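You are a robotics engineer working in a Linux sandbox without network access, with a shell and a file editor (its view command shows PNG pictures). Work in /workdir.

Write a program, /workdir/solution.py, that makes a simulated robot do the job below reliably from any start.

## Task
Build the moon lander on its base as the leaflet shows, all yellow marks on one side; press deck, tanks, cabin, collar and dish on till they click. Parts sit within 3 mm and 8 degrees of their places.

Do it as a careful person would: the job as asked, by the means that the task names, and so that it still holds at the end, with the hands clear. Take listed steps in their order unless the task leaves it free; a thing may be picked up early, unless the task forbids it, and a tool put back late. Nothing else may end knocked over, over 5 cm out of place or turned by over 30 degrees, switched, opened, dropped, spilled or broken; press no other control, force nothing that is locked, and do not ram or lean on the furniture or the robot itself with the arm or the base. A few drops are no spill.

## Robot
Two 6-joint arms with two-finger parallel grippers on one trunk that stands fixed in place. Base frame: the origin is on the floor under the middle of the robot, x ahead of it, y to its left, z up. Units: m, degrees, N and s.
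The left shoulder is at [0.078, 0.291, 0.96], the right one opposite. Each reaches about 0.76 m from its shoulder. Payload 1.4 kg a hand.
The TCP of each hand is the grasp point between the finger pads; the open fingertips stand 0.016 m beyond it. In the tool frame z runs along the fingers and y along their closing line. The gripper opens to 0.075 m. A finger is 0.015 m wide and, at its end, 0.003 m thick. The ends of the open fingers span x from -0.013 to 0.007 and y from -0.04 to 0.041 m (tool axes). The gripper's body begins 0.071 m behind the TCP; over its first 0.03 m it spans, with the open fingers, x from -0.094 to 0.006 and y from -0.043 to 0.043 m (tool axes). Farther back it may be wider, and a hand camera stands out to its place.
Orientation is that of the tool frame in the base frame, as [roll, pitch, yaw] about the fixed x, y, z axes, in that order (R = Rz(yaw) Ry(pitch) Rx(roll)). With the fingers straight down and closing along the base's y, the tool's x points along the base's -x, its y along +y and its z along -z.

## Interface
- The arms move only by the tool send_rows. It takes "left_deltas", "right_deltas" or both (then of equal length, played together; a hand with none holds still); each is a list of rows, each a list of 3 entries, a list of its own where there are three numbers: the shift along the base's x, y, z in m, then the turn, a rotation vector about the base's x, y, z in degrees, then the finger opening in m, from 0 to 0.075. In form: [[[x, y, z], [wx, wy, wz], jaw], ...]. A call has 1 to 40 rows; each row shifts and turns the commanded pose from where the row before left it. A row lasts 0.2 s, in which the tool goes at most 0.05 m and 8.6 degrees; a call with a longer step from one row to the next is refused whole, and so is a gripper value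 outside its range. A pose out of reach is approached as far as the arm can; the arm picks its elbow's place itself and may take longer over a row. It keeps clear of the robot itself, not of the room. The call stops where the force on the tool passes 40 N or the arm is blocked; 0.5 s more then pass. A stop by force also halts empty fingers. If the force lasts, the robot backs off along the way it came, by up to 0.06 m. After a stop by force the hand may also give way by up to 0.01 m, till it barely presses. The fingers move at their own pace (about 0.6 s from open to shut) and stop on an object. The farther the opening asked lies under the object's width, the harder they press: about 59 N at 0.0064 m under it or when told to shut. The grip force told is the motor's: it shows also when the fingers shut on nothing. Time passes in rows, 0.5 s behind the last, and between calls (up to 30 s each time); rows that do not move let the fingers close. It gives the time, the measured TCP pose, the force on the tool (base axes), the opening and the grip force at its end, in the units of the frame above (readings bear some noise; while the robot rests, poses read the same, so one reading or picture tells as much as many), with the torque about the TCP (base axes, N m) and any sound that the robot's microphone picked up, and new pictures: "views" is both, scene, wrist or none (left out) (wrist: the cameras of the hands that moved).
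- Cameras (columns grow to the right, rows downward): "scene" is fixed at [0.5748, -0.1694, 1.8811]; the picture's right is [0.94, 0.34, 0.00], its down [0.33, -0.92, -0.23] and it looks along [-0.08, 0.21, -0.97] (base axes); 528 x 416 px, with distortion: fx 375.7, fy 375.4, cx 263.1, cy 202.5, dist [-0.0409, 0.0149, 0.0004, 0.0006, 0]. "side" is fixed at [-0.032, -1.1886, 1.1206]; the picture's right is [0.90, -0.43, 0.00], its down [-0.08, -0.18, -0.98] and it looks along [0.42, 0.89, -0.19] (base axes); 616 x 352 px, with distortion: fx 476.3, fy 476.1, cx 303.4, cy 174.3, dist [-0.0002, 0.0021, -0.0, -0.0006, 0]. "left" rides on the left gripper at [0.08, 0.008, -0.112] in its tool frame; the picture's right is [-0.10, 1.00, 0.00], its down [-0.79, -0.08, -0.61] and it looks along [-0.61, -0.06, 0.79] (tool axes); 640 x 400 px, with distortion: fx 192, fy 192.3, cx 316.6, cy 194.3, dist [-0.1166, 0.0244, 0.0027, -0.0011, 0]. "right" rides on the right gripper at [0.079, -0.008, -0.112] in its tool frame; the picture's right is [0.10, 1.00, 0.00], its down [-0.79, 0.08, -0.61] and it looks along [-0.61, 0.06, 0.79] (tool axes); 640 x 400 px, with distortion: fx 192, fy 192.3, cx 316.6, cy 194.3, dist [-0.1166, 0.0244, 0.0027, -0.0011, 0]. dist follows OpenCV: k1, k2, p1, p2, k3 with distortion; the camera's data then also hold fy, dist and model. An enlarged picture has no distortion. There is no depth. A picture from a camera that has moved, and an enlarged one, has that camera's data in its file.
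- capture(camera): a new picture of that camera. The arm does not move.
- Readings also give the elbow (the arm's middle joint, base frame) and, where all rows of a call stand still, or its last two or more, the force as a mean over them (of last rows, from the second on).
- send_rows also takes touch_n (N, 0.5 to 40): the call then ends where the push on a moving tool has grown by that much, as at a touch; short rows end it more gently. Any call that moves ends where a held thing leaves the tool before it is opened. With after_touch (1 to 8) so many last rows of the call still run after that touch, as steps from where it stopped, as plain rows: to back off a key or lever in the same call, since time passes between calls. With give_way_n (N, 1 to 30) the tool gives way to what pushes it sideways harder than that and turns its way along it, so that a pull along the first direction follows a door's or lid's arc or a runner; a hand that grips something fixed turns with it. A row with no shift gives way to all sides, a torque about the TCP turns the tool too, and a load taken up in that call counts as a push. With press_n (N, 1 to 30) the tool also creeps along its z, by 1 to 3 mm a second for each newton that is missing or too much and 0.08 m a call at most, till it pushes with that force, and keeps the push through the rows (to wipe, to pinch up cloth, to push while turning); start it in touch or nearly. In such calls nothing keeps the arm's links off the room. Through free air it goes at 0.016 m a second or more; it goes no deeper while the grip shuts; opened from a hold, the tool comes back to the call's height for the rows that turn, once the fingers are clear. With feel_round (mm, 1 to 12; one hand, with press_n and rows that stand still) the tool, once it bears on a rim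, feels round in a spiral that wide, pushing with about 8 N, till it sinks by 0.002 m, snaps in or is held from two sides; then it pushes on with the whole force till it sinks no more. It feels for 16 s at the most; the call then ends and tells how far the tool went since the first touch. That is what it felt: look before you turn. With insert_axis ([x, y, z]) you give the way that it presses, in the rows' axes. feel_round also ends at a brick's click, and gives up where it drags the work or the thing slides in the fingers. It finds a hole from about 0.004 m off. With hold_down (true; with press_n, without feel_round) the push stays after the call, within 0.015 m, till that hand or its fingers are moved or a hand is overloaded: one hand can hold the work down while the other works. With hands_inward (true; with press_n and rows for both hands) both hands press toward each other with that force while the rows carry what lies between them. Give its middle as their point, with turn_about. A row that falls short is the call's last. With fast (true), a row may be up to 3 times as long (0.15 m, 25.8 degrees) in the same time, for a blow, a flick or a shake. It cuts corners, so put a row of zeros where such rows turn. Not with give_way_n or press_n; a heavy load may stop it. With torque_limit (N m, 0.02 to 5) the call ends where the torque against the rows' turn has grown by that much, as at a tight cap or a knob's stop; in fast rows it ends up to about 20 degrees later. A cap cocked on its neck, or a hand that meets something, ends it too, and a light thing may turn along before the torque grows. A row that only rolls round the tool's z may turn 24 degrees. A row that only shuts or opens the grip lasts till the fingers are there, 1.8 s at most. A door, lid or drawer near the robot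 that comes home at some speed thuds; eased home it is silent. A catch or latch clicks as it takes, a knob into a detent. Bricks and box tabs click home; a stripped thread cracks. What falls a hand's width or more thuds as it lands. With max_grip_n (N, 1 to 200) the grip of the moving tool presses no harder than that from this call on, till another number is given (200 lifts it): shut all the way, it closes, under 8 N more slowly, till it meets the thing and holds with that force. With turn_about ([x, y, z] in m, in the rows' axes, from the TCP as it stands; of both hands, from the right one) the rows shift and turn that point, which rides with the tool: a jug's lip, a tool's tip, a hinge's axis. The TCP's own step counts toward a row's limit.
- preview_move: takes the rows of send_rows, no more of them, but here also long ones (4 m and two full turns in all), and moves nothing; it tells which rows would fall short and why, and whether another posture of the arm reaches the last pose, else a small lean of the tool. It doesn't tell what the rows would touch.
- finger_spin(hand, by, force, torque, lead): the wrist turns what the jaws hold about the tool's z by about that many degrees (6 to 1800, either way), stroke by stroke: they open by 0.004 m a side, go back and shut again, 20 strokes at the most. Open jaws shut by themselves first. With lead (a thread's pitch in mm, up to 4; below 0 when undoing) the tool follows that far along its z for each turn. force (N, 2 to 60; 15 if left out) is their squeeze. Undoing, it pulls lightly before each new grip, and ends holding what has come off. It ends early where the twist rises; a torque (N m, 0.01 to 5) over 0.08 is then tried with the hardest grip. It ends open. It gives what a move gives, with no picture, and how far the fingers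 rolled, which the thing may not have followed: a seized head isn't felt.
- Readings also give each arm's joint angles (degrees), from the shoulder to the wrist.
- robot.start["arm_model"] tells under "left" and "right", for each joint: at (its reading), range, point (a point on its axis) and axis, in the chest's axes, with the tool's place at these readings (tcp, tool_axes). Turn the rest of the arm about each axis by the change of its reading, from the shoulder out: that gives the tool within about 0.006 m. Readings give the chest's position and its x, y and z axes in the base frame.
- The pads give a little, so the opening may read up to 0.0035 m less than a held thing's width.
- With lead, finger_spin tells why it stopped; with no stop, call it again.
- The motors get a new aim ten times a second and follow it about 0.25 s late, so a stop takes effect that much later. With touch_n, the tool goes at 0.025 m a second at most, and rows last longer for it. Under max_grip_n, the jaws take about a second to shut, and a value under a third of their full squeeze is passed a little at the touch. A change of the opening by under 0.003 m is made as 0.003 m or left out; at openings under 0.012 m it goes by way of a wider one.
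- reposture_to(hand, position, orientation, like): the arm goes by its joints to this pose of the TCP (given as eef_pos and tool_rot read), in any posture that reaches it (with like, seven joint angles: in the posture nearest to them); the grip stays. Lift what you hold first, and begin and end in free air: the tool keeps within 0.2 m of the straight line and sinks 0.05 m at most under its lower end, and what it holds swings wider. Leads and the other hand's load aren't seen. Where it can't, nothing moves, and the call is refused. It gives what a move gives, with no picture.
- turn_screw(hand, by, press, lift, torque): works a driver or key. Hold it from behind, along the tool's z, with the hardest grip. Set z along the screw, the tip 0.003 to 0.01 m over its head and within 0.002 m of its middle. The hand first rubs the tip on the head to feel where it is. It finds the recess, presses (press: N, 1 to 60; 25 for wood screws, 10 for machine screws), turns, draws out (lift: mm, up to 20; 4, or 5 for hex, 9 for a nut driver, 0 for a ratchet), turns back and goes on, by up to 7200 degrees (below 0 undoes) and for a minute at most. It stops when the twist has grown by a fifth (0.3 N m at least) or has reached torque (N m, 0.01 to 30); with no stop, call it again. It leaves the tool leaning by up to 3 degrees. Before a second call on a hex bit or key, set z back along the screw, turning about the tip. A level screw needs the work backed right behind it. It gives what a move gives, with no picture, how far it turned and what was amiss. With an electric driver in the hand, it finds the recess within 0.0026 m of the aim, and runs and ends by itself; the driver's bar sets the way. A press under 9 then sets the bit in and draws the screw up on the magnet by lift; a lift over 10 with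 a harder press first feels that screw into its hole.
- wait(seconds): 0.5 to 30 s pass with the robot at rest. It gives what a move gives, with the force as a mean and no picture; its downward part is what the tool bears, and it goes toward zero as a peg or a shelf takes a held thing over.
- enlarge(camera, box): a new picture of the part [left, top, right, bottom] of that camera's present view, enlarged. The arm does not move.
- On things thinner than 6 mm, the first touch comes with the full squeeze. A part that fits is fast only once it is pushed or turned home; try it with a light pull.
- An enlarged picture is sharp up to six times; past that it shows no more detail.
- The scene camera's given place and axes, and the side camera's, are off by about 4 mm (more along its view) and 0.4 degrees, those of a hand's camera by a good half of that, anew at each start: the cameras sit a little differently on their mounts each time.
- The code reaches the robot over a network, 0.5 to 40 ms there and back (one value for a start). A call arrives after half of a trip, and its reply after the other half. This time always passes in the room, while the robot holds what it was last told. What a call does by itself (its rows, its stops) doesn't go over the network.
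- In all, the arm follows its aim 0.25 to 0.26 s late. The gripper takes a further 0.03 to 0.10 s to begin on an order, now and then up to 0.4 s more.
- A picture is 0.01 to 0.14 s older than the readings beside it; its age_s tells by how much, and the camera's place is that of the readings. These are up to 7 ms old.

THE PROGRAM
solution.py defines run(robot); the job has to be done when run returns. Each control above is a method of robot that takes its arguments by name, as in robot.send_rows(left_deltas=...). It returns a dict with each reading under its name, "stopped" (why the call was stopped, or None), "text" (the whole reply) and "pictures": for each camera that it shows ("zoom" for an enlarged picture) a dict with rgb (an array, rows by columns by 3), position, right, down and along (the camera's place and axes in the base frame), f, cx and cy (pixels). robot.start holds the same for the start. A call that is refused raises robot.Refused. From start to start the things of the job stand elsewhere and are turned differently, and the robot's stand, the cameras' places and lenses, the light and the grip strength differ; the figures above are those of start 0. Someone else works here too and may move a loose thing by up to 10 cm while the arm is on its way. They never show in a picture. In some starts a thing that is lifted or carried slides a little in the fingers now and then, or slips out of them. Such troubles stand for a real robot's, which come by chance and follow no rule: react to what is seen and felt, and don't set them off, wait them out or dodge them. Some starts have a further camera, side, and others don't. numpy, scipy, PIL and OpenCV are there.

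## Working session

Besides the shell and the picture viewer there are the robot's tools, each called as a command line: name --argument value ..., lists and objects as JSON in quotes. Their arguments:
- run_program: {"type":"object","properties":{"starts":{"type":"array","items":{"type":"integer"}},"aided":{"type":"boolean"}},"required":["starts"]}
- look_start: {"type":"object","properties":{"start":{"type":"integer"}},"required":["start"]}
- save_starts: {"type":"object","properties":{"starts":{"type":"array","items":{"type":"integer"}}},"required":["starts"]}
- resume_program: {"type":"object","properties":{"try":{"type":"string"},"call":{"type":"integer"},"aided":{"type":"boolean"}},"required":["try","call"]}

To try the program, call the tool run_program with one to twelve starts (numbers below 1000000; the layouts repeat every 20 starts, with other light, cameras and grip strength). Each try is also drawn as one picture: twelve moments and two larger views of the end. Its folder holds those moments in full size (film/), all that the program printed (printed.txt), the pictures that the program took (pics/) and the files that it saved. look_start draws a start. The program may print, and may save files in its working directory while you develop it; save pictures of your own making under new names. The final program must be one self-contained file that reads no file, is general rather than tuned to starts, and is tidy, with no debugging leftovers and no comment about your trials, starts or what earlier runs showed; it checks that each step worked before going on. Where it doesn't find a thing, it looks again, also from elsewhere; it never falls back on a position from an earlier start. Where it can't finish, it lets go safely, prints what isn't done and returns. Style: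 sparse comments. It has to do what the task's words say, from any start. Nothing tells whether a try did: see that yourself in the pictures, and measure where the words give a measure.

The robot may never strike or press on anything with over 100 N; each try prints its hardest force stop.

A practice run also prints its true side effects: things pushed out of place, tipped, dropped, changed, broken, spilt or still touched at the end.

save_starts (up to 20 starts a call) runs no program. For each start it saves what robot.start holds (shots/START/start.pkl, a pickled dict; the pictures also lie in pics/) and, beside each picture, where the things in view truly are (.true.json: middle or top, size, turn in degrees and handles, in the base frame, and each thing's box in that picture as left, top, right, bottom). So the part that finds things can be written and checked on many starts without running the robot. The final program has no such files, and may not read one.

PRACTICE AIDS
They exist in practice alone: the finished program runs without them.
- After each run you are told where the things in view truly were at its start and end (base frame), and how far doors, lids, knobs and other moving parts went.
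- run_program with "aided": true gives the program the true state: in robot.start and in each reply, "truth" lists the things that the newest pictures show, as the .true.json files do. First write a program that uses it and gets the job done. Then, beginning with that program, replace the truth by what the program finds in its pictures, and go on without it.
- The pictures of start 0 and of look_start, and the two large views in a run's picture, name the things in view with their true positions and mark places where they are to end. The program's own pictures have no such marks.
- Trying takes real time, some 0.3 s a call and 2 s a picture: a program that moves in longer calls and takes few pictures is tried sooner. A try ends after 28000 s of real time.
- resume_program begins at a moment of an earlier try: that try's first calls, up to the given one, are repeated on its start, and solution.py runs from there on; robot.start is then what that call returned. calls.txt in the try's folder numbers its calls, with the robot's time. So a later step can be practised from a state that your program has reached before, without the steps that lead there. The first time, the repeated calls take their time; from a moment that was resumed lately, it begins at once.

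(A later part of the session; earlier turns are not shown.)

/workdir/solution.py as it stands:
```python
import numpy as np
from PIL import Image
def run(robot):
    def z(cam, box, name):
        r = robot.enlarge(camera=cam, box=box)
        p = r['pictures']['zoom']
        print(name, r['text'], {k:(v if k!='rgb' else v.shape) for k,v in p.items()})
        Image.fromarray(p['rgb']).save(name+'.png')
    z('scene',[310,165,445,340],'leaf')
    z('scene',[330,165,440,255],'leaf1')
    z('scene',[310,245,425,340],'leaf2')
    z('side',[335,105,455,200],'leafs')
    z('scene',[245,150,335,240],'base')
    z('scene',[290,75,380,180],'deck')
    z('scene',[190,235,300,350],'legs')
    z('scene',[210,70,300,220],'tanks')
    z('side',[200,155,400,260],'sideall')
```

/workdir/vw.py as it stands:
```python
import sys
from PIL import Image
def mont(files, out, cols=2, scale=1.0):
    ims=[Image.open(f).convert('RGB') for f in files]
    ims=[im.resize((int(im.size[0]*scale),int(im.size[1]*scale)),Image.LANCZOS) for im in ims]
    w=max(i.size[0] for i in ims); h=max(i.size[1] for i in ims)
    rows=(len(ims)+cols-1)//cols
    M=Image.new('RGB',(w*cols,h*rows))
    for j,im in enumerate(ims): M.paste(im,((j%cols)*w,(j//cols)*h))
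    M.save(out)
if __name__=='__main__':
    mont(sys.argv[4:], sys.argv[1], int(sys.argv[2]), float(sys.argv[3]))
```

View /workdir/v/a.png

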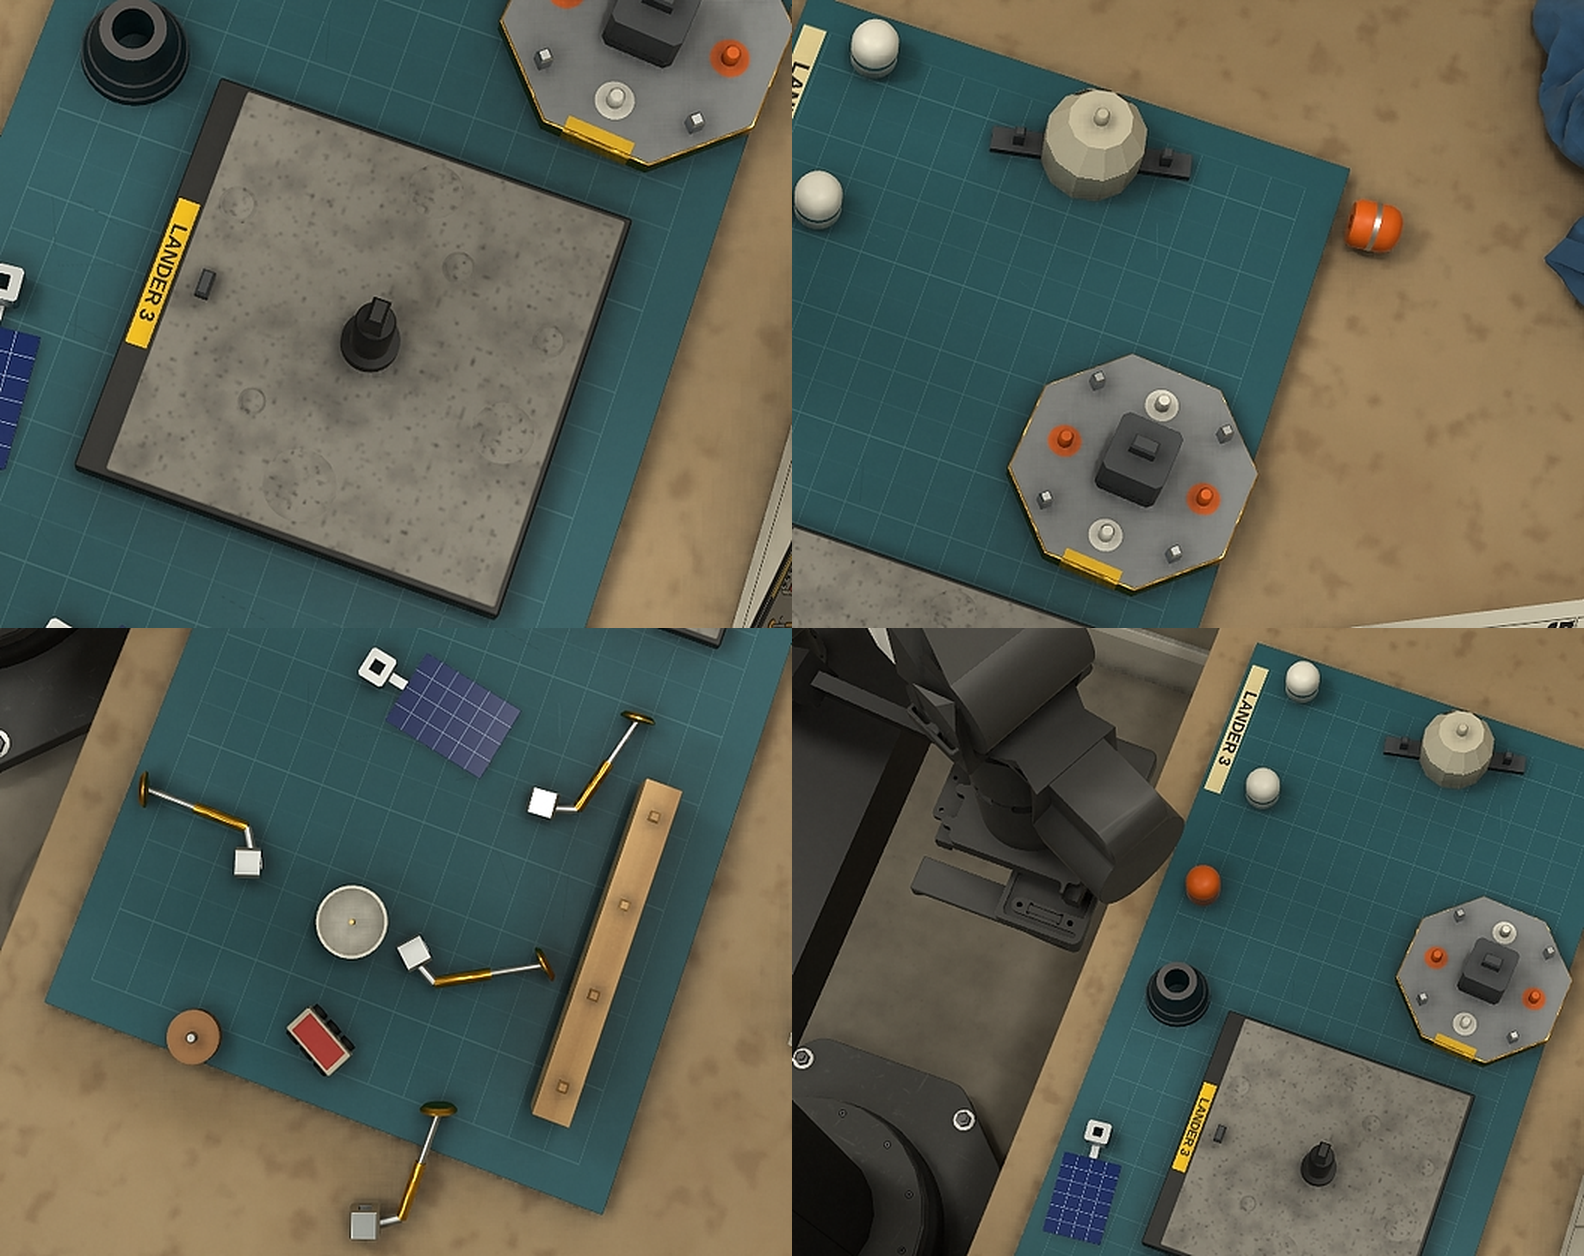

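View /workdir/v/b.png

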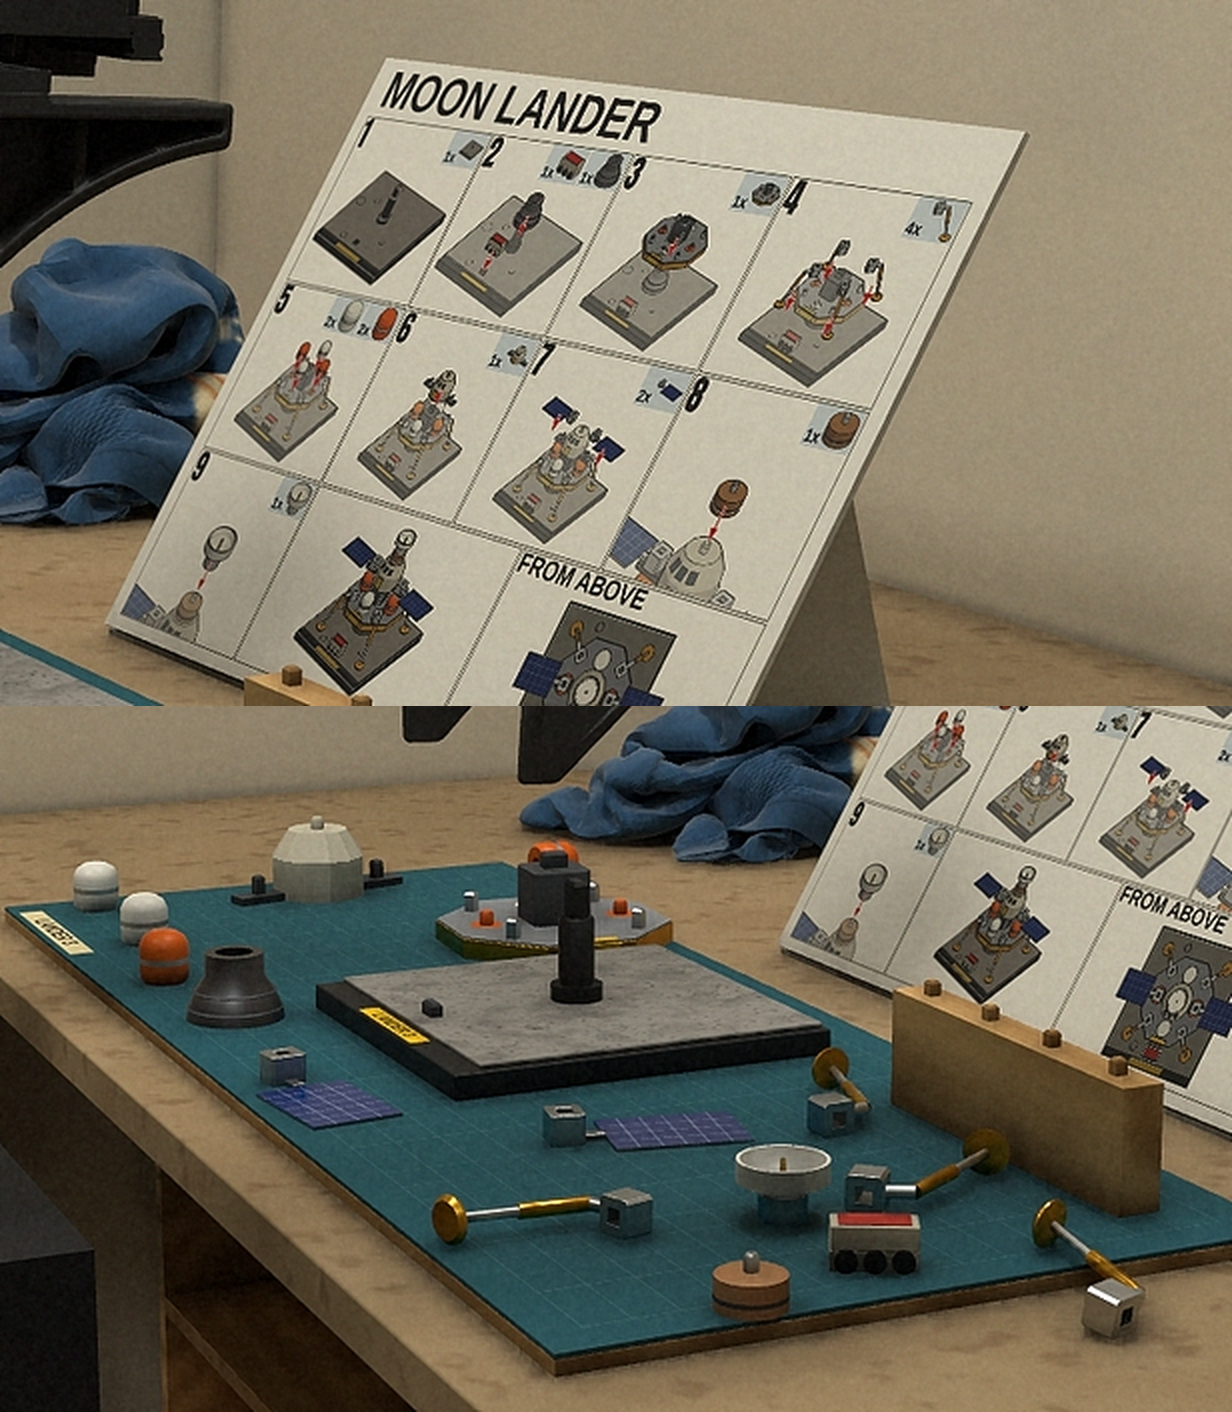

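```bash
cd /workdir; cat > tr.py <<'E'
import json,glob
def truth(s):
    out=[]
    for cam in ['scene','left','right','side']:
        try: t=json.load(open(f'shots/{s}/pics/000_{cam}.true.json'))['things']
        except FileNotFoundError: continue
        for x in t:
            if not any(y['name']==x['name'] and y['centre']==x['centre'] for y in out): out.append(x)
    return out
if __name__=='__main__':
  import collections
  D=collections.defaultdict(list)
  for s in range(20):
    t=truth(s)
    print(s,len(t),end='; ')
    for x in t: D[x['name']].append((s,x))
  print()
  for n,l in D.items():
    print(n,l[0][1]['size'], set(k for s,x in l for k in x))
    print('   '+'; '.join(f"{s}:{x['centre'][0]:.2f},{x['centre'][1]:.2f},{x['centre'][2]:.3f} y{x['yaw']:.0f} t{x['tilt']}" for s,x in l))
E
python3 tr.py
```

```text
0 16; 1 16; 2 16; 3 16; 4 16; 5 16; 6 16; 7 16; 8 16; 9 16; 10 16; 11 16; 12 16; 13 16; 14 16; 15 16; 16 16; 17 16; 18 16; 19 16; 
engine bell [0.05, 0.05, 0.034] {'tilt', 'foot_top_z', 'centre', 'size', 'box', 'yaw', 'name'}
   0:0.40,0.20,0.766 y-93 t0; 1:0.35,0.05,0.766 y9 t0; 2:0.42,0.12,0.766 y92 t0; 3:0.43,0.06,0.766 y-177 t0; 4:0.51,0.28,0.766 y10 t0; 5:0.47,0.10,0.766 y-90 t0; 6:0.45,0.06,0.766 y53 t0; 7:0.51,0.17,0.766 y145 t0; 8:0.28,0.08,0.766 y78 t0; 9:0.41,0.10,0.766 y-90 t0; 10:0.39,0.14,0.766 y147 t0; 11:0.35,0.23,0.766 y-40 t0; 12:0.32,0.08,0.766 y21 t0; 13:0.37,-0.07,0.766 y-9 t0; 14:0.35,0.27,0.766 y29 t0; 15:0.28,0.03,0.766 y-157 t0; 16:0.45,0.07,0.766 y-158 t0; 17:0.32,0.14,0.766 y-90 t0; 18:0.42,0.09,0.766 y70 t0; 19:0.36,0.04,0.766 y-90 t0
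landing leg [0.056, 0.02, 0.068] {'tilt', 'foot_top_z', 'centre', 'size', 'box', 'yaw', 'name'}
   0:0.41,-0.18,0.758 y109 t92; 0:0.60,-0.08,0.758 y4 t92; 0:0.57,-0.31,0.754 y19 t100; 0:0.57,-0.20,0.758 y-42 t92; 1:0.56,-0.25,0.758 y-144 t92; 1:0.58,-0.46,0.754 y174 t90; 1:0.41,-0.35,0.758 y31 t92; 1:0.35,-0.30,0.758 y-69 t92; 2:0.67,-0.15,0.783 y-180 t0; 2:0.65,-0.21,0.758 y-151 t92; 2:0.60,-0.31,0.758 y-84 t92; 2:0.46,-0.24,0.758 y72 t92; 3:0.46,-0.24,0.758 y101 t92; 3:0.64,-0.26,0.758 y177 t92; 3:0.57,-0.39,0.754 y-173 t90; 3:0.61,-0.35,0.758 y87 t92; 4:0.51,-0.11,0.758 y-107 t92; 4:0.67,-0.15,0.783 y-180 t0; 4:0.46,-0.08,0.758 y-127 t92; 4:0.58,-0.31,0.754 y19 t100; 5:0.48,-0.40,0.758 y-22 t92; 5:0.61,-0.27,0.758 y40 t92; 5:0.54,-0.23,0.758 y-124 t92; 5:0.62,-0.44,0.754 y0 t99; 6:0.53,-0.48,0.758 y-87 t92; 6:0.61,-0.35,0.783 y-180 t0; 6:0.41,-0.36,0.758 y102 t92; 6:0.60,-0.46,0.758 y16 t92; 7:0.57,-0.36,0.758 y-131 t92; 7:0.67,-0.25,0.783 y-180 t0; 7:0.47,-0.25,0.758 y-69 t92; 7:0.65,-0.34,0.758 y11 t92; 8:0.51,-0.23,0.783 y-120 t3; 8:0.39,-0.26,0.758 y-79 t92; 8:0.52,-0.29,0.783 y-180 t0; 8:0.51,-0.38,0.754 y-122 t90; 9:0.60,-0.45,0.754 y-100 t90; 9:0.47,-0.46,0.754 y27 t100; 9:0.61,-0.24,0.758 y-152 t92; 9:0.61,-0.39,0.783 y-180 t0; 10:0.61,-0.20,0.783 y-180 t0; 10:0.41,-0.18,0.758 y-98 t92; 10:0.57,-0.26,0.758 y20 t92; 10:0.47,-0.41,0.754 y51 t100; 11:0.36,-0.24,0.758 y-163 t92; 11:0.44,-0.19,0.758 y116 t92; 11:0.56,-0.19,0.783 y180 t0; 11:0.56,-0.24,0.761 y-45 t63; 12:0.56,-0.30,0.783 y-180 t0; 12:0.54,-0.38,0.758 y52 t92; 12:0.44,-0.37,0.758 y27 t92; 12:0.56,-0.44,0.783 y-180 t0; 13:0.61,-0.25,0.783 y-180 t0; 13:0.58,-0.47,0.754 y45 t100; 13:0.44,-0.34,0.758 y-93 t92; 13:0.57,-0.31,0.758 y170 t92; 14:0.55,-0.18,0.760 y161 t81; 14:0.53,-0.21,0.758 y-24 t97; 14:0.59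,-0.30,0.754 y-163 t90; 14:0.38,-0.30,0.754 y57 t98; 15:0.39,-0.33,0.758 y11 t92; 15:0.51,-0.24,0.758 y2 t92; 15:0.39,-0.40,0.758 y-134 t92; 15:0.52,-0.45,0.756 y116 t76; 16:0.67,-0.27,0.783 y-164 t0; 16:0.47,-0.29,0.758 y153 t92; 16:0.68,-0.42,0.750 y134 t85; 16:0.61,-0.34,0.758 y178 t92; 17:0.48,-0.33,0.758 y163 t92; 17:0.46,-0.26,0.758 y17 t92; 17:0.34,-0.21,0.758 y132 t92; 17:0.32,-0.29,0.758 y61 t92; 18:0.67,-0.25,0.783 y-180 t0; 18:0.67,-0.30,0.783 y-180 t0; 18:0.57,-0.41,0.758 y-49 t92; 18:0.67,-0.39,0.783 y-180 t0; 19:0.56,-0.30,0.783 y-180 t0; 19:0.56,-0.35,0.783 y-180 t0; 19:0.56,-0.39,0.783 y-180 t0; 19:0.56,-0.50,0.754 y-5 t100
solar wing [0.088, 0.044, 0.014] {'tilt', 'foot_top_z', 'centre', 'size', 'box', 'yaw', 'name'}
   0:0.50,-0.08,0.756 y-11 t0; 0:0.39,0.04,0.756 y-84 t0; 1:0.44,-0.21,0.756 y-138 t0; 1:0.34,-0.23,0.756 y-112 t0; 2:0.53,-0.10,0.756 y-17 t0; 2:0.43,-0.04,0.756 y87 t0; 3:0.53,-0.17,0.756 y-99 t0; 3:0.43,-0.11,0.756 y179 t0; 4:0.42,-0.00,0.756 y-105 t0; 4:0.43,0.13,0.756 y145 t0; 5:0.43,-0.06,0.756 y110 t0; 5:0.46,-0.21,0.756 y-94 t0; 6:0.50,-0.28,0.756 y63 t0; 6:0.39,-0.25,0.756 y176 t0; 7:0.50,-0.15,0.756 y-179 t0; 7:0.43,-0.07,0.756 y-33 t0; 8:0.42,-0.17,0.756 y-80 t0; 8:0.29,-0.02,0.756 y122 t0; 9:0.39,-0.07,0.756 y-137 t0; 9:0.45,-0.21,0.756 y-12 t0; 10:0.56,-0.14,0.756 y-2 t0; 10:0.39,-0.04,0.756 y78 t0; 11:0.48,-0.09,0.756 y-90 t0; 11:0.40,-0.09,0.756 y-90 t0; 12:0.48,-0.29,0.756 y-90 t0; 12:0.32,-0.24,0.756 y70 t0; 13:0.53,-0.24,0.756 y-90 t0; 13:0.44,-0.19,0.756 y-11 t0; 14:0.48,-0.09,0.756 y-90 t0; 14:0.34,-0.10,0.756 y112 t0; 15:0.39,-0.20,0.756 y7 t0; 15:0.27,-0.13,0.756 y118 t0; 16:0.59,-0.18,0.756 y-97 t0; 16:0.47,-0.15,0.756 y23 t0; 17:0.27,0.02,0.756 y75 t0; 17:0.28,-0.10,0.756 y-129 t0; 18:0.42,-0.09,0.756 y-102 t0; 18:0.48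,-0.20,0.756 y8 t0; 19:0.33,-0.28,0.756 y-103 t0; 19:0.47,-0.28,0.756 y-73 t0
moon rover [0.034, 0.022, 0.018] {'tilt', 'foot_top_z', 'centre', 'size', 'box', 'yaw', 'name'}
   0:0.51,-0.27,0.758 y-28 t0; 1:0.35,-0.41,0.758 y-57 t0; 2:0.47,-0.31,0.758 y17 t0; 3:0.64,-0.31,0.758 y-12 t0; 4:0.47,-0.24,0.758 y53 t0; 5:0.46,-0.35,0.758 y-55 t0; 6:0.47,-0.49,0.758 y-134 t0; 7:0.55,-0.22,0.758 y164 t0; 8:0.31,-0.28,0.758 y-42 t0; 9:0.40,-0.29,0.758 y39 t0; 10:0.41,-0.30,0.758 y113 t0; 11:0.36,-0.17,0.758 y50 t0; 12:0.35,-0.39,0.758 y134 t0; 13:0.48,-0.33,0.758 y179 t0; 14:0.41,-0.10,0.758 y-34 t0; 15:0.44,-0.46,0.755 y-27 t26; 16:0.52,-0.38,0.758 y-57 t0; 17:0.44,-0.20,0.758 y119 t0; 18:0.57,-0.26,0.758 y-120 t0; 19:0.43,-0.40,0.758 y-163 t0
descent deck [0.124, 0.124, 0.051] {'tilt', 'foot_top_z', 'centre', 'size', 'box', 'yaw', 'name'}
   0:0.62,0.28,0.774 y-4 t0; 1:0.54,0.14,0.774 y-90 t0; 2:0.64,0.24,0.774 y-90 t0; 3:0.65,0.18,0.774 y-2 t0; 4:0.65,0.31,0.774 y12 t0; 5:0.64,0.14,0.774 y-90 t0; 6:0.58,0.10,0.774 y-90 t0; 7:0.66,0.21,0.774 y-12 t0; 8:0.48,0.20,0.774 y-90 t0; 9:0.59,0.17,0.774 y-62 t0; 10:0.58,0.20,0.774 y-90 t0; 11:0.54,0.29,0.774 y-90 t0; 12:0.54,0.10,0.774 y-90 t0; 13:0.61,0.14,0.774 y23 t0; 14:0.54,0.29,0.774 y-90 t0; 15:0.48,0.14,0.774 y-90 t0; 16:0.67,0.22,0.774 y-7 t0; 17:0.48,0.20,0.774 y-90 t0; 18:0.64,0.14,0.774 y-90 t0; 19:0.54,0.10,0.774 y-90 t0
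orange lander tank [0.026, 0.026, 0.028] {'tilt', 'foot_top_z', 'centre', 'size', 'box', 'yaw', 'name'}
   0:0.70,0.47,0.753 y-83 t90; 0:0.39,0.28,0.763 y44 t0; 1:0.49,0.39,0.754 y39 t0; 1:0.32,0.21,0.763 y-66 t0; 2:0.61,0.42,0.763 y8 t0; 2:0.52,0.26,0.763 y1 t0; 3:0.56,0.29,0.763 y29 t0; 3:0.52,0.19,0.763 y-178 t0; 4:0.38,0.47,0.753 y88 t90; 4:0.39,0.30,0.753 y90 t90; 5:0.67,0.29,0.763 y121 t0; 5:0.54,0.20,0.763 y47 t0; 6:0.42,0.34,0.754 y11 t0; 6:0.34,0.07,0.752 y-98 t95; 7:0.65,0.44,0.754 y-158 t0; 7:0.43,0.18,0.763 y-105 t0; 8:0.40,0.38,0.763 y-49 t0; 8:0.32,0.26,0.763 y124 t0; 9:0.54,0.38,0.754 y-156 t0; 9:0.46,0.16,0.763 y-81 t0; 10:0.46,0.40,0.763 y123 t0; 10:0.47,0.23,0.763 y-90 t0; 11:0.44,0.44,0.763 y51 t0; 11:0.42,0.34,0.763 y-90 t0; 12:0.63,0.22,0.763 y168 t0; 12:0.33,0.15,0.763 y-171 t0; 13:0.58,0.33,0.763 y87 t0; 13:0.47,0.18,0.763 y-90 t0; 14:0.40,0.45,0.763 y-59 t0; 14:0.43,0.29,0.763 y94 t0; 15:0.35,0.36,0.753 y0 t90; 15:0.34,0.14,0.763 y-4 t0; 16:0.49,0.39,0.763 y25 t0; 16:0.47,0.25,0.763 y-84 t0; 17:0.47,0.47,0.754 y114 t0; 17:0.31,0.26,0.763 y26 t0; 18:0.54,0.32,0.763 y-139 t0; 18:0.73,0.22,0.763 y161 t0; 19:0.63,0.22,0.763 y105 t0; 19:0.29,0.09,0.752 y89 t95
white lander tank [0.026, 0.026, 0.028] {'tilt', 'foot_top_z', 'centre', 'size', 'box', 'yaw', 'name'}
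   0:0.41,0.47,0.763 y117 t0; 0:0.41,0.38,0.763 y52 t0; 1:0.56,0.27,0.763 y-86 t0; 1:0.41,0.21,0.763 y-176 t0; 2:0.41,0.44,0.763 y107 t0; 2:0.41,0.27,0.763 y100 t0; 3:0.53,0.34,0.763 y32 t0; 3:0.43,0.21,0.763 y-179 t0; 4:0.48,0.60,0.754 y80 t0; 4:0.51,0.35,0.763 y175 t0; 5:0.47,0.45,0.754 y-161 t0; 5:0.44,0.15,0.763 y151 t0; 6:0.36,0.25,0.763 y-28 t0; 6:0.33,0.00,0.752 y93 t95; 7:0.39,0.34,0.753 y82 t90; 7:0.46,0.27,0.763 y-77 t0; 8:0.35,0.45,0.754 y3 t0; 8:0.29,0.22,0.763 y167 t0; 9:0.46,0.41,0.754 y76 t0; 9:0.39,0.22,0.763 y136 t0; 10:0.39,0.43,0.754 y-112 t0; 10:0.40,0.22,0.763 y-102 t0; 11:0.37,0.38,0.763 y-13 t0; 11:0.38,0.31,0.763 y-62 t0; 12:0.46,0.37,0.754 y150 t0; 12:0.42,0.08,0.763 y135 t0; 13:0.49,0.27,0.763 y57 t0; 13:0.38,0.15,0.763 y94 t0; 14:0.47,0.46,0.763 y-110 t0; 14:0.35,0.35,0.763 y-171 t0; 15:0.35,0.29,0.763 y-135 t0; 15:0.27,0.15,0.763 y129 t0; 16:0.48,0.48,0.754 y48 t0; 16:0.53,0.18,0.763 y72 t0; 17:0.37,0.33,0.763 y4 t0; 17:0.32,0.21,0.763 y3 t0; 18:0.66,0.44,0.754 y-171 t0; 18:0.41,0.16,0.763 y91 t0; 19:0.32,0.25,0.763 y-169 t0; 19:0.41,0.13,0.763 y13 t0
crew cabin [0.112, 0.054, 0.047] {'tilt', 'foot_top_z', 'centre', 'size', 'box', 'yaw', 'name'}
   0:0.54,0.46,0.772 y-169 t0; 1:0.58,0.38,0.770 y-105 t7; 2:0.47,0.36,0.772 y-155 t0; 3:0.62,0.42,0.768 y-162 t11; 4:0.67,0.51,0.772 y53 t10; 5:0.60,0.39,0.763 y-153 t0; 6:0.59,0.23,0.772 y-33 t0; 7:0.55,0.50,0.763 y175 t0; 8:0.59,0.45,0.763 y-5 t0; 9:0.68,0.32,0.772 y-176 t0; 10:0.57,0.41,0.771 y-137 t11; 11:0.65,0.46,0.769 y103 t13; 12:0.51,0.28,0.772 y103 t0; 13:0.52,0.41,0.763 y-172 t0; 14:0.56,0.48,0.772 y-55 t0; 15:0.46,0.30,0.772 y27 t0; 16:0.74,0.37,0.772 y52 t12; 17:0.51,0.39,0.772 y24 t0; 18:0.59,0.26,0.772 y-176 t0; 19:0.39,0.36,0.763 y-140 t0
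docking collar [0.028, 0.028, 0.021] {'tilt', 'foot_top_z', 'centre', 'size', 'box', 'yaw', 'name'}
   0:0.44,-0.29,0.759 y121 t0; 1:0.48,-0.46,0.756 y68 t33; 2:0.54,-0.22,0.759 y-129 t0; 3:0.51,-0.30,0.759 y-1 t0; 4:0.56,-0.22,0.759 y7 t0; 5:0.60,-0.34,0.759 y125 t0; 6:0.49,-0.41,0.759 y174 t0; 7:0.65,-0.29,0.759 y168 t0; 8:0.32,-0.36,0.759 y15 t0; 9:0.51,-0.31,0.759 y-104 t0; 10:0.59,-0.39,0.759 y-112 t0; 11:0.49,-0.31,0.756 y-34 t30; 12:0.37,-0.49,0.759 y-164 t0; 13:0.40,-0.30,0.759 y-18 t0; 14:0.46,-0.19,0.759 y-162 t0; 15:0.44,-0.40,0.759 y161 t0; 16:0.57,-0.27,0.759 y167 t0; 17:0.36,-0.41,0.756 y150 t27; 18:0.45,-0.40,0.759 y-79 t0; 19:0.38,-0.42,0.759 y89 t0
dish antenna [0.038, 0.038, 0.025] {'tilt', 'foot_top_z', 'centre', 'size', 'box', 'yaw', 'name'}
   0:0.50,-0.20,0.761 y28 t0; 1:0.52,-0.30,0.761 y4 t0; 2:0.55,-0.34,0.761 y120 t0; 3:0.46,-0.37,0.761 y14 t0; 4:0.49,-0.32,0.755 y-157 t61; 5:0.58,-0.40,0.761 y-90 t0; 6:0.41,-0.47,0.761 y166 t0; 7:0.47,-0.38,0.761 y-128 t0; 8:0.39,-0.40,0.761 y-141 t0; 9:0.41,-0.42,0.761 y-24 t0; 10:0.52,-0.27,0.761 y86 t0; 11:0.43,-0.26,0.761 y175 t0; 12:0.50,-0.47,0.761 y-152 t0; 13:0.50,-0.44,0.761 y-46 t0; 14:0.47,-0.28,0.761 y-32 t0; 15:0.33,-0.33,0.761 y-152 t0; 16:0.46,-0.42,0.755 y-4 t61; 17:0.49,-0.43,0.755 y-159 t61; 18:0.51,-0.35,0.761 y-128 t0; 19:0.46,-0.47,0.761 y44 t0
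```

View /workdir/v/m4.png

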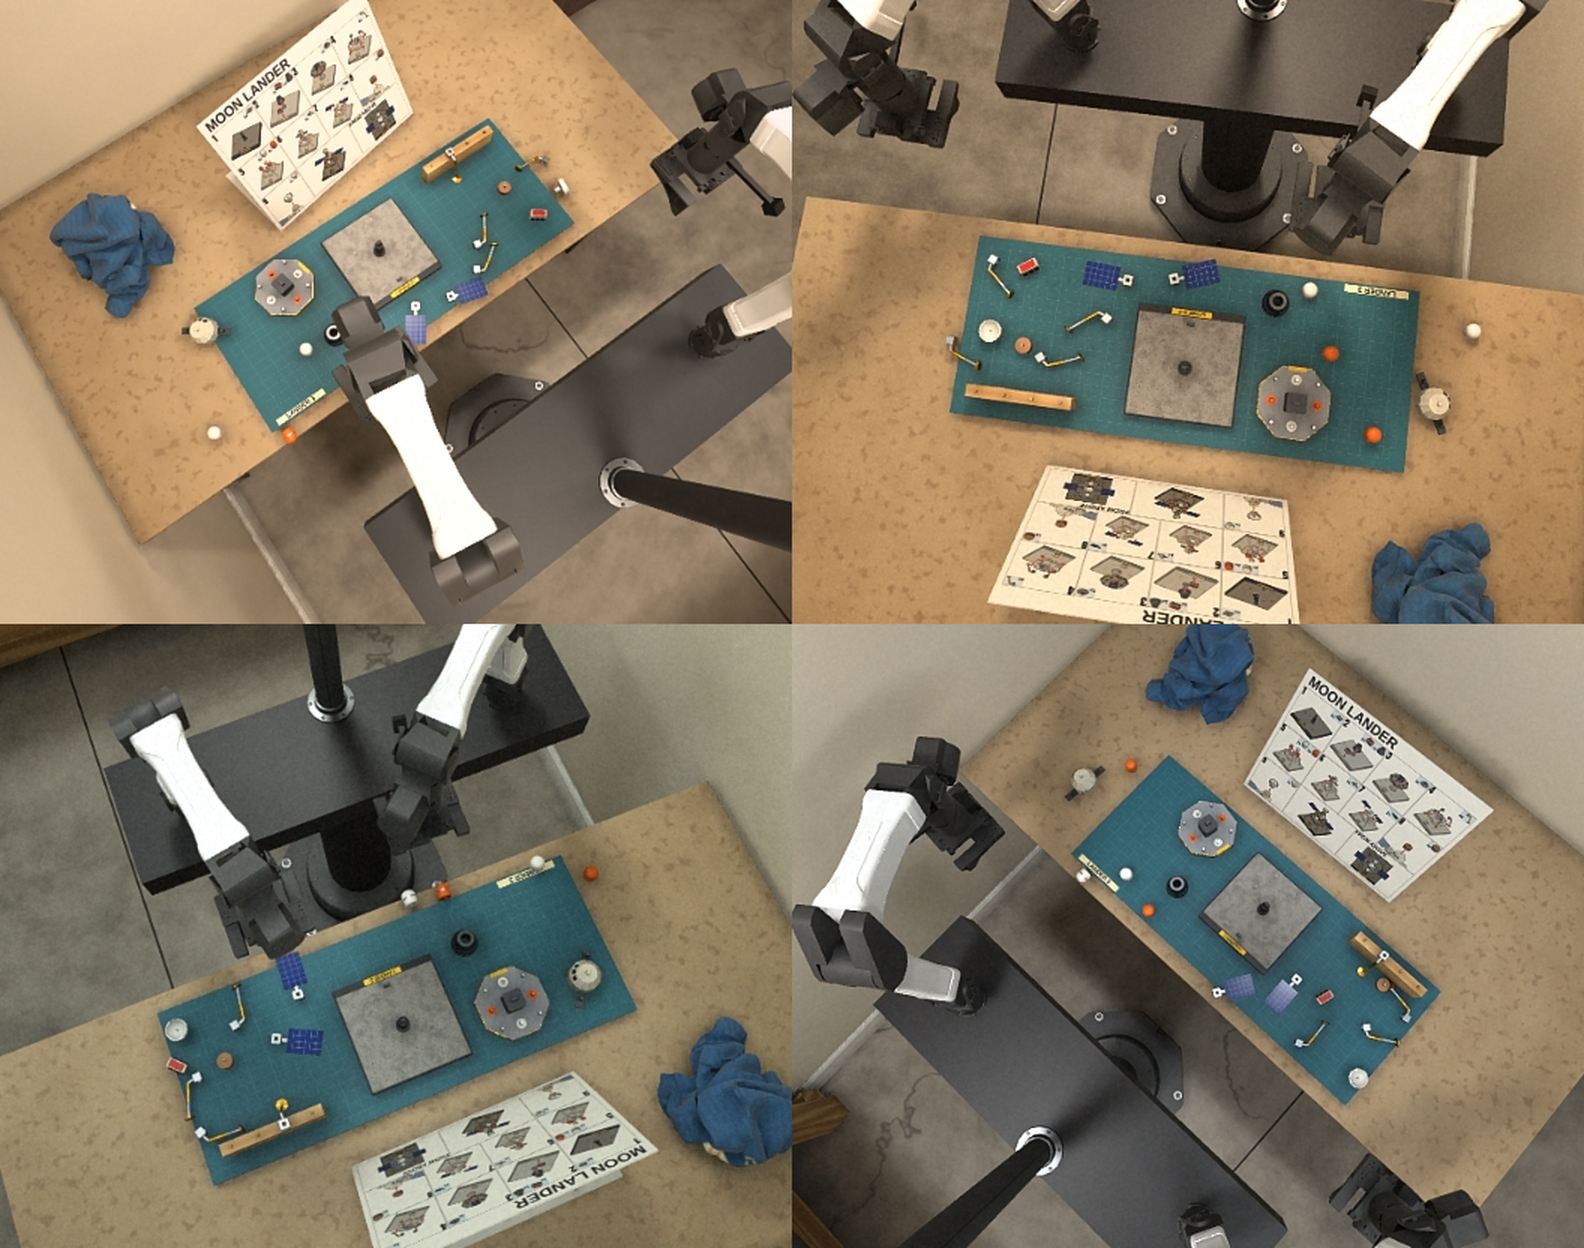

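```bash
cd /workdir; python3 vw.py v/a.png 4 0.9 $(for i in 8 9 10 11 12 13 14 15 16 17 18 19; do echo shots/$i/pics/000_scene.png; done); python3 -c "
import pickle,numpy as np
np.set_printoptions(precision=2,suppress=True)
for i in range(20):
    s=pickle.load(open(f'shots/{i}/start.pkl','rb'))
    p=s['pictures']
    print(i,np.array(s['left_eef_pos']),np.array(s['right_eef_pos']),p['scene']['position'],p['scene']['along'],round(p['scene']['f']),p['scene']['rgb'].shape[:2],'hand',p['left']['f'],p['left']['rgb'].shape[:2],p['left']['model'],p['left']['dist'][:2],p['right']['f'],s['chest position'])
"
```

```text
0 [0.29 0.16 1.01] [ 0.29 -0.42  1.  ] [ 0.57 -0.17  1.88] [-0.08  0.21 -0.97] 376 (416, 528) hand 192.0 (400, 640) radial [-0.12  0.02] 192.0 [0.0002, 0.0, 0.9601]
1 [0.32 0.1  0.97] [ 0.3  -0.13  0.97] [ 0.52 -0.2   1.9 ] [-0.13  0.13 -0.98] 353 (416, 528) hand 192.0 (400, 640) radial [-0.12  0.02] 192.0 [-0.0, 0.0002, 0.9601]
2 [0.3  0.15 0.97] [ 0.27 -0.45  0.99] [0.32 0.23 1.84] [ 0.19 -0.18 -0.97] 426 (416, 528) hand 192.0 (400, 640) radial [-0.12  0.02] 192.0 [-0.0, 0.0001, 0.9602]
3 [0.28 0.44 0.96] [ 0.25 -0.48  0.97] [ 0.06 -0.16  2.17] [ 0.32  0.15 -0.93] 540 (416, 528) hand 192.0 (400, 640) radial [-0.12  0.02] 192.0 [0.0, 0.0002, 0.96]
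4 [0.3  0.25 1.02] [ 0.3  -0.4   0.96] [0.28 0.28 1.89] [ 0.17 -0.12 -0.98] 359 (416, 528) hand 192.0 (400, 640) radial [-0.12  0.02] 192.0 [0.0001, -0.0001, 0.96]
5 [0.31 0.13 0.97] [ 0.25 -0.48  0.97] [ 0.63 -0.04  1.9 ] [-0.13 -0.02 -0.99] 440 (416, 528) hand 192.0 (400, 640) radial [-0.12  0.02] 192.0 [0.0001, -0.0, 0.9602]
6 [0.27 0.05 0.97] [ 0.31 -0.24  0.97] [ 0.77 -0.2   2.17] [-0.26  0.11 -0.96] 540 (416, 528) hand 192.0 (400, 640) radial [-0.12  0.02] 192.0 [-0.0001, 0.0, 0.9601]
7 [0.26 0.47 0.96] [ 0.27 -0.45  0.97] [ 0.33 -0.03  1.91] [ 0.12  0.11 -0.99] 360 (416, 528) hand 192.0 (400, 640) radial [-0.12  0.02] 192.0 [-0.0001, 0.0, 0.9599]
8 [0.31 0.13 1.01] [ 0.3  -0.13  0.97] [ 0.69 -0.03  1.84] [-0.31  0.05 -0.95] 444 (416, 528) hand 192.0 (400, 640) radial [-0.12  0.02] 192.0 [0.0001, -0.0001, 0.96]
9 [0.3  0.14 0.99] [ 0.25 -0.48  0.97] [ 0.03 -0.04  2.18] [ 0.3   0.01 -0.95] 540 (416, 528) hand 192.0 (400, 640) radial [-0.12  0.02] 192.0 [0.0001, -0.0, 0.9601]
10 [0.34 0.2  0.97] [ 0.27 -0.45  0.97] [ 0.71 -0.04  2.2 ] [-0.22  0.05 -0.97] 540 (416, 528) hand 192.0 (400, 640) radial [-0.12  0.02] 192.0 [-0.0001, 0.0001, 0.96]
11 [0.31 0.24 1.01] [ 0.28 -0.42  0.96] [0.73 0.06 1.86] [-0.32 -0.01 -0.95] 433 (416, 528) hand 192.0 (400, 640) radial [-0.12  0.02] 192.0 [0.0001, -0.0, 0.96]
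12 [0.3  0.41 0.97] [ 0.31 -0.24  1.01] [ 0.23 -0.35  1.81] [ 0.16  0.27 -0.95] 362 (416, 528) hand 192.0 (400, 640) radial [-0.12  0.02] 192.0 [-0.0001, -0.0001, 0.9602]
13 [0.29 0.42 0.96] [ 0.27 -0.19  1.03] [0.26 0.26 1.86] [ 0.15 -0.25 -0.96] 420 (416, 528) hand 192.0 (400, 640) radial [-0.12  0.02] 192.0 [0.0001, 0.0, 0.9599]
14 [0.34 0.2  0.97] [ 0.29 -0.43  0.96] [0.21 0.36 1.83] [ 0.18 -0.27 -0.95] 340 (416, 528) hand 192.0 (400, 640) radial [-0.12  0.02] 192.0 [0.0, 0.0001, 0.9599]
15 [0.32 0.09 0.97] [ 0.34 -0.2   0.97] [ 0.28 -0.19  2.24] [ 0.03  0.12 -0.99] 506 (416, 528) hand 192.0 (400, 640) radial [-0.12  0.02] 192.0 [0.0, -0.0002, 0.96]
16 [0.28 0.44 0.97] [ 0.25 -0.48  0.96] [0.23 0.2  1.87] [ 0.25 -0.15 -0.96] 365 (416, 528) hand 192.0 (400, 640) radial [-0.12  0.02] 192.0 [0.0001, -0.0001, 0.96]
17 [0.34 0.21 0.97] [ 0.26 -0.08  0.99] [ 0.29 -0.    1.89] [ 0.13  0.07 -0.99] 434 (416, 528) hand 192.0 (400, 640) radial [-0.12  0.02] 192.0 [0.0, -0.0002, 0.96]
18 [0.28 0.44 0.97] [ 0.24 -0.49  0.97] [ 0.33 -0.16  1.89] [ 0.14  0.16 -0.98] 428 (416, 528) hand 192.0 (400, 640) radial [-0.12  0.02] 192.0 [-0.0, 0.0001, 0.9601]
19 [0.27 0.02 0.97] [ 0.35 -0.27  0.97] [ 0.76 -0.1   1.85] [-0.3   0.02 -0.95] 474 (416, 528) hand 192.0 (400, 640) radial [-0.12  0.02] 192.0 [-0.0002, -0.0001, 0.9601]
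```

View /workdir/v/a.png

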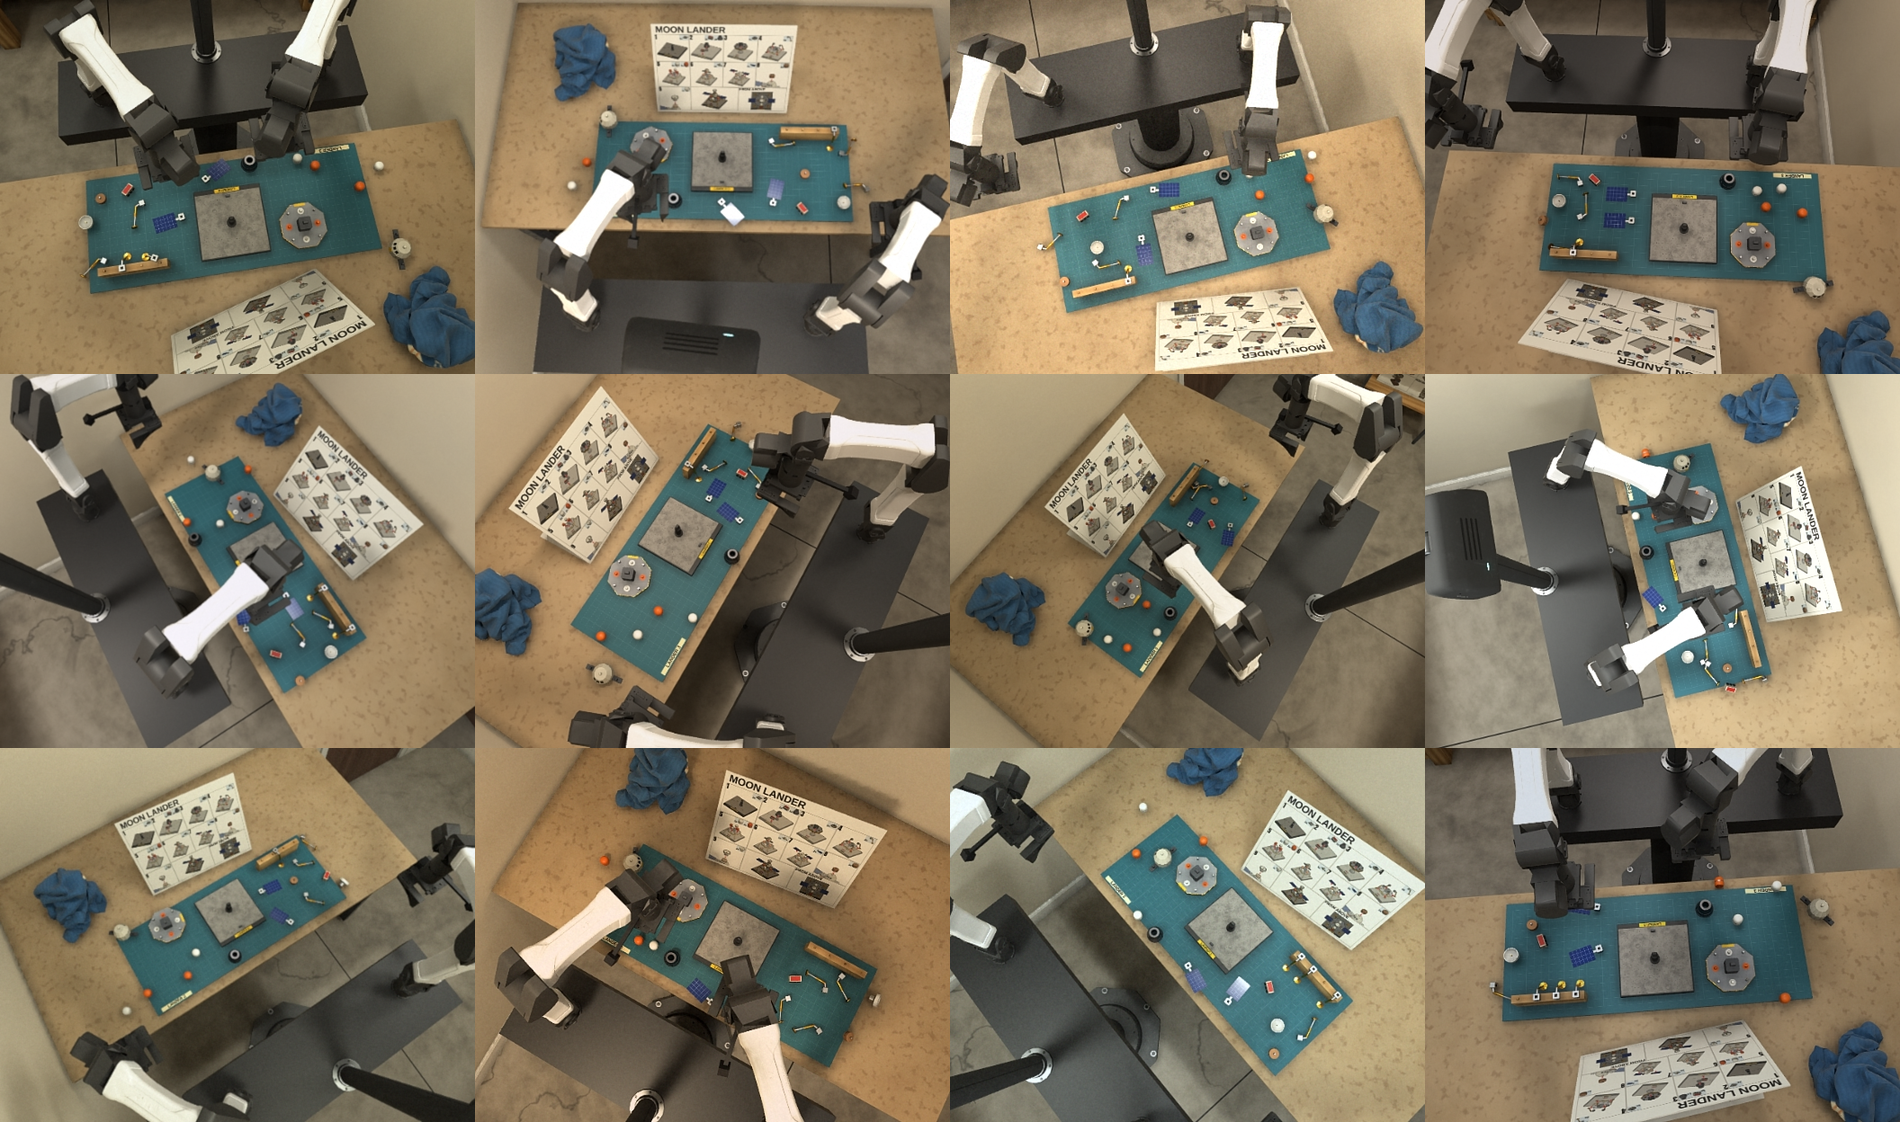

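```bash
cd /workdir; cat > lib0.py <<'E'
import numpy as np, cv2, time, pickle, os
from PIL import Image
from scipy.spatial.transform import Rotation as Rot
np.set_printoptions(precision=4,suppress=True,linewidth=200)
def rpy(a): return Rot.from_euler('xyz',a,degrees=True).as_matrix()
def rv(v): return Rot.from_rotvec(np.radians(v)).as_matrix()
def logR(R): return np.degrees(Rot.from_matrix(R).as_rotvec())
DOWN=np.diag([-1.,1,-1])
def ori(yaw=0,pitch=0,roll=0):
    return rv([0,0,yaw])@rv([0,-pitch,0])@rv([roll,0,0])@DOWN
class X:
    def __init__(s,robot):
        s.r=robot; s.last=robot.start; s.jaw={'left':0.075,'right':0.075}; s.log=[]
    def pose(s,h): return np.array(s.last[h+'_eef_pos']),rpy(s.last[h+'_tool_rot'])
    def rows(s,h,dp,dr,n=None,jaw=None,hold=0,**k):
        if jaw is not None: s.jaw[h]=jaw
        if n is None: n=int(max(1,np.ceil(np.linalg.norm(dp)/0.03),np.ceil(np.linalg.norm(dr)/7)))
        rows=[[list(map(float,np.array(dp)/n)),list(map(float,np.array(dr)/n)),s.jaw[h]]]*n+[[[0,0,0],[0,0,0],s.jaw[h]]]*hold
        s.last=s.r.send_rows(**{h+'_deltas':rows},**k)
        if s.last['stopped']: print('STOP',s.last['stopped'])
        return s.last
    def go(s,h,p,R,it=1,verbose=True,**k):
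        for i in range(it):
            p0,R0=s.pose(h)
            s.rows(h,np.array(p)-p0,logR(R@R0.T),**k)
            p1,R1=s.pose(h)
            if verbose: print('go',h,np.array(p),'err mm',(p1-p)*1e3,'deg',logR(R1@R.T),'F',s.last[h+'_contact_force'],'t',s.last['time_s'])
    def keep(s,p,name,extra=None):
        Image.fromarray(p['rgb']).save(name+'.png')
        d={k:v for k,v in p.items() if k!='rgb'}
        d['read']={k:v for k,v in s.last.items() if k not in('pictures','text')}
        if extra: d.update(extra)
        pickle.dump(d,open(name+'.pkl','wb'))
    def cap(s,cam,name):
        r=s.r.capture(camera=cam); p=r['pictures'][cam]; s.keep(p,name,{'truth':r.get('truth')}); return p
    def zoom(s,cam,box,name):
        r=s.r.enlarge(camera=cam,box=[int(b) for b in box]); p=r['pictures']['zoom']; s.keep(p,name,{'truth':r.get('truth')}); return p
def proj(p,X):
    R=np.array([p['right'],p['down'],p['along']]); c=(np.atleast_2d(X)-p['position'])@R.T
    x,y=c[:,0]/c[:,2],c[:,1]/c[:,2]
    if 'dist' in p:
        k1,k2,p1,p2,k3=p['dist']; r2=x*x+y*y; g=1+k1*r2+k2*r2*r2+k3*r2**3
        x,y=x*g+2*p1*x*y+p2*(r2+2*x*x),y*g+p1*(r2+2*y*y)+2*p2*x*y
    return np.stack([p['f']*x+p['cx'],p.get('fy',p['f'])*y+p['cy']],1)
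E
cat > e1.py <<'E'
def run(robot):
    print(os.getcwd(), os.cpu_count(), [a for a in dir(robot) if not a.startswith('_')])
    x=X(robot)
    t=time.time()
    x.go('left',[0.35,0.35,1.0],ori(0),it=3)
    print(x.last['text'])
    x.go('right',[0.45,-0.2,1.0],ori(0),it=3)
    x.go('right',[0.64,-0.05,1.02],ori(0,0),it=2)
    print('t',time.time()-t); t=time.time()
    p=x.cap('right','a0')
    print('t',time.time()-t); t=time.time()
    x.go('right',[0.68,-0.02,0.98],ori(0,10),it=2)
    p=x.cap('right','a1')
    x.zoom('side',[200,40,480,200],'s1')
    x.go('right',[0.55,-0.1,1.0],ori(0,0),it=1)
    x.go('right',[0.55,-0.1,1.0],ori(-60,0),it=2)
    p=x.cap('right','a2')
    x.zoom('side',[200,40,480,200],'s2')
    for i in range(6):
        x.rows('right',[0.001,0,0],[0,0,0],n=1); print(x.pose('right')[0],x.last['right_tool_rot'],x.last['right_contact_force'])
    for i in range(6):
        x.rows('right',[-0.001,0,0],[0,0,0],n=1); print(x.pose('right')[0],x.last['right_tool_rot'],x.last['right_contact_force'])
    for i in range(6):
        x.rows('right',[0,0.001,0],[0,0,0],n=1); print(x.pose('right')[0],x.last['right_tool_rot'],x.last['right_contact_force'])
    for i in range(6):
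        x.rows('right',[0,0,0.001],[0,0,0],n=1); print(x.pose('right')[0],x.last['right_tool_rot'],x.last['right_contact_force'])
    for i in range(6):
        x.rows('right',[0,0,-0.001],[0,0,0],n=1); print(x.pose('right')[0],x.last['right_tool_rot'],x.last['right_contact_force'])
    for i in range(3):
        x.rows('right',[0,0,0],[0,0,0],n=1); print(x.pose('right')[0],x.last['right_tool_rot'],x.last['right_contact_force'])
    print('t',time.time()-t); t=time.time()
    print(x.last.keys()); print(x.last['text'])
E
cat lib0.py e1.py > solution.py
```

```text
(no output)
```

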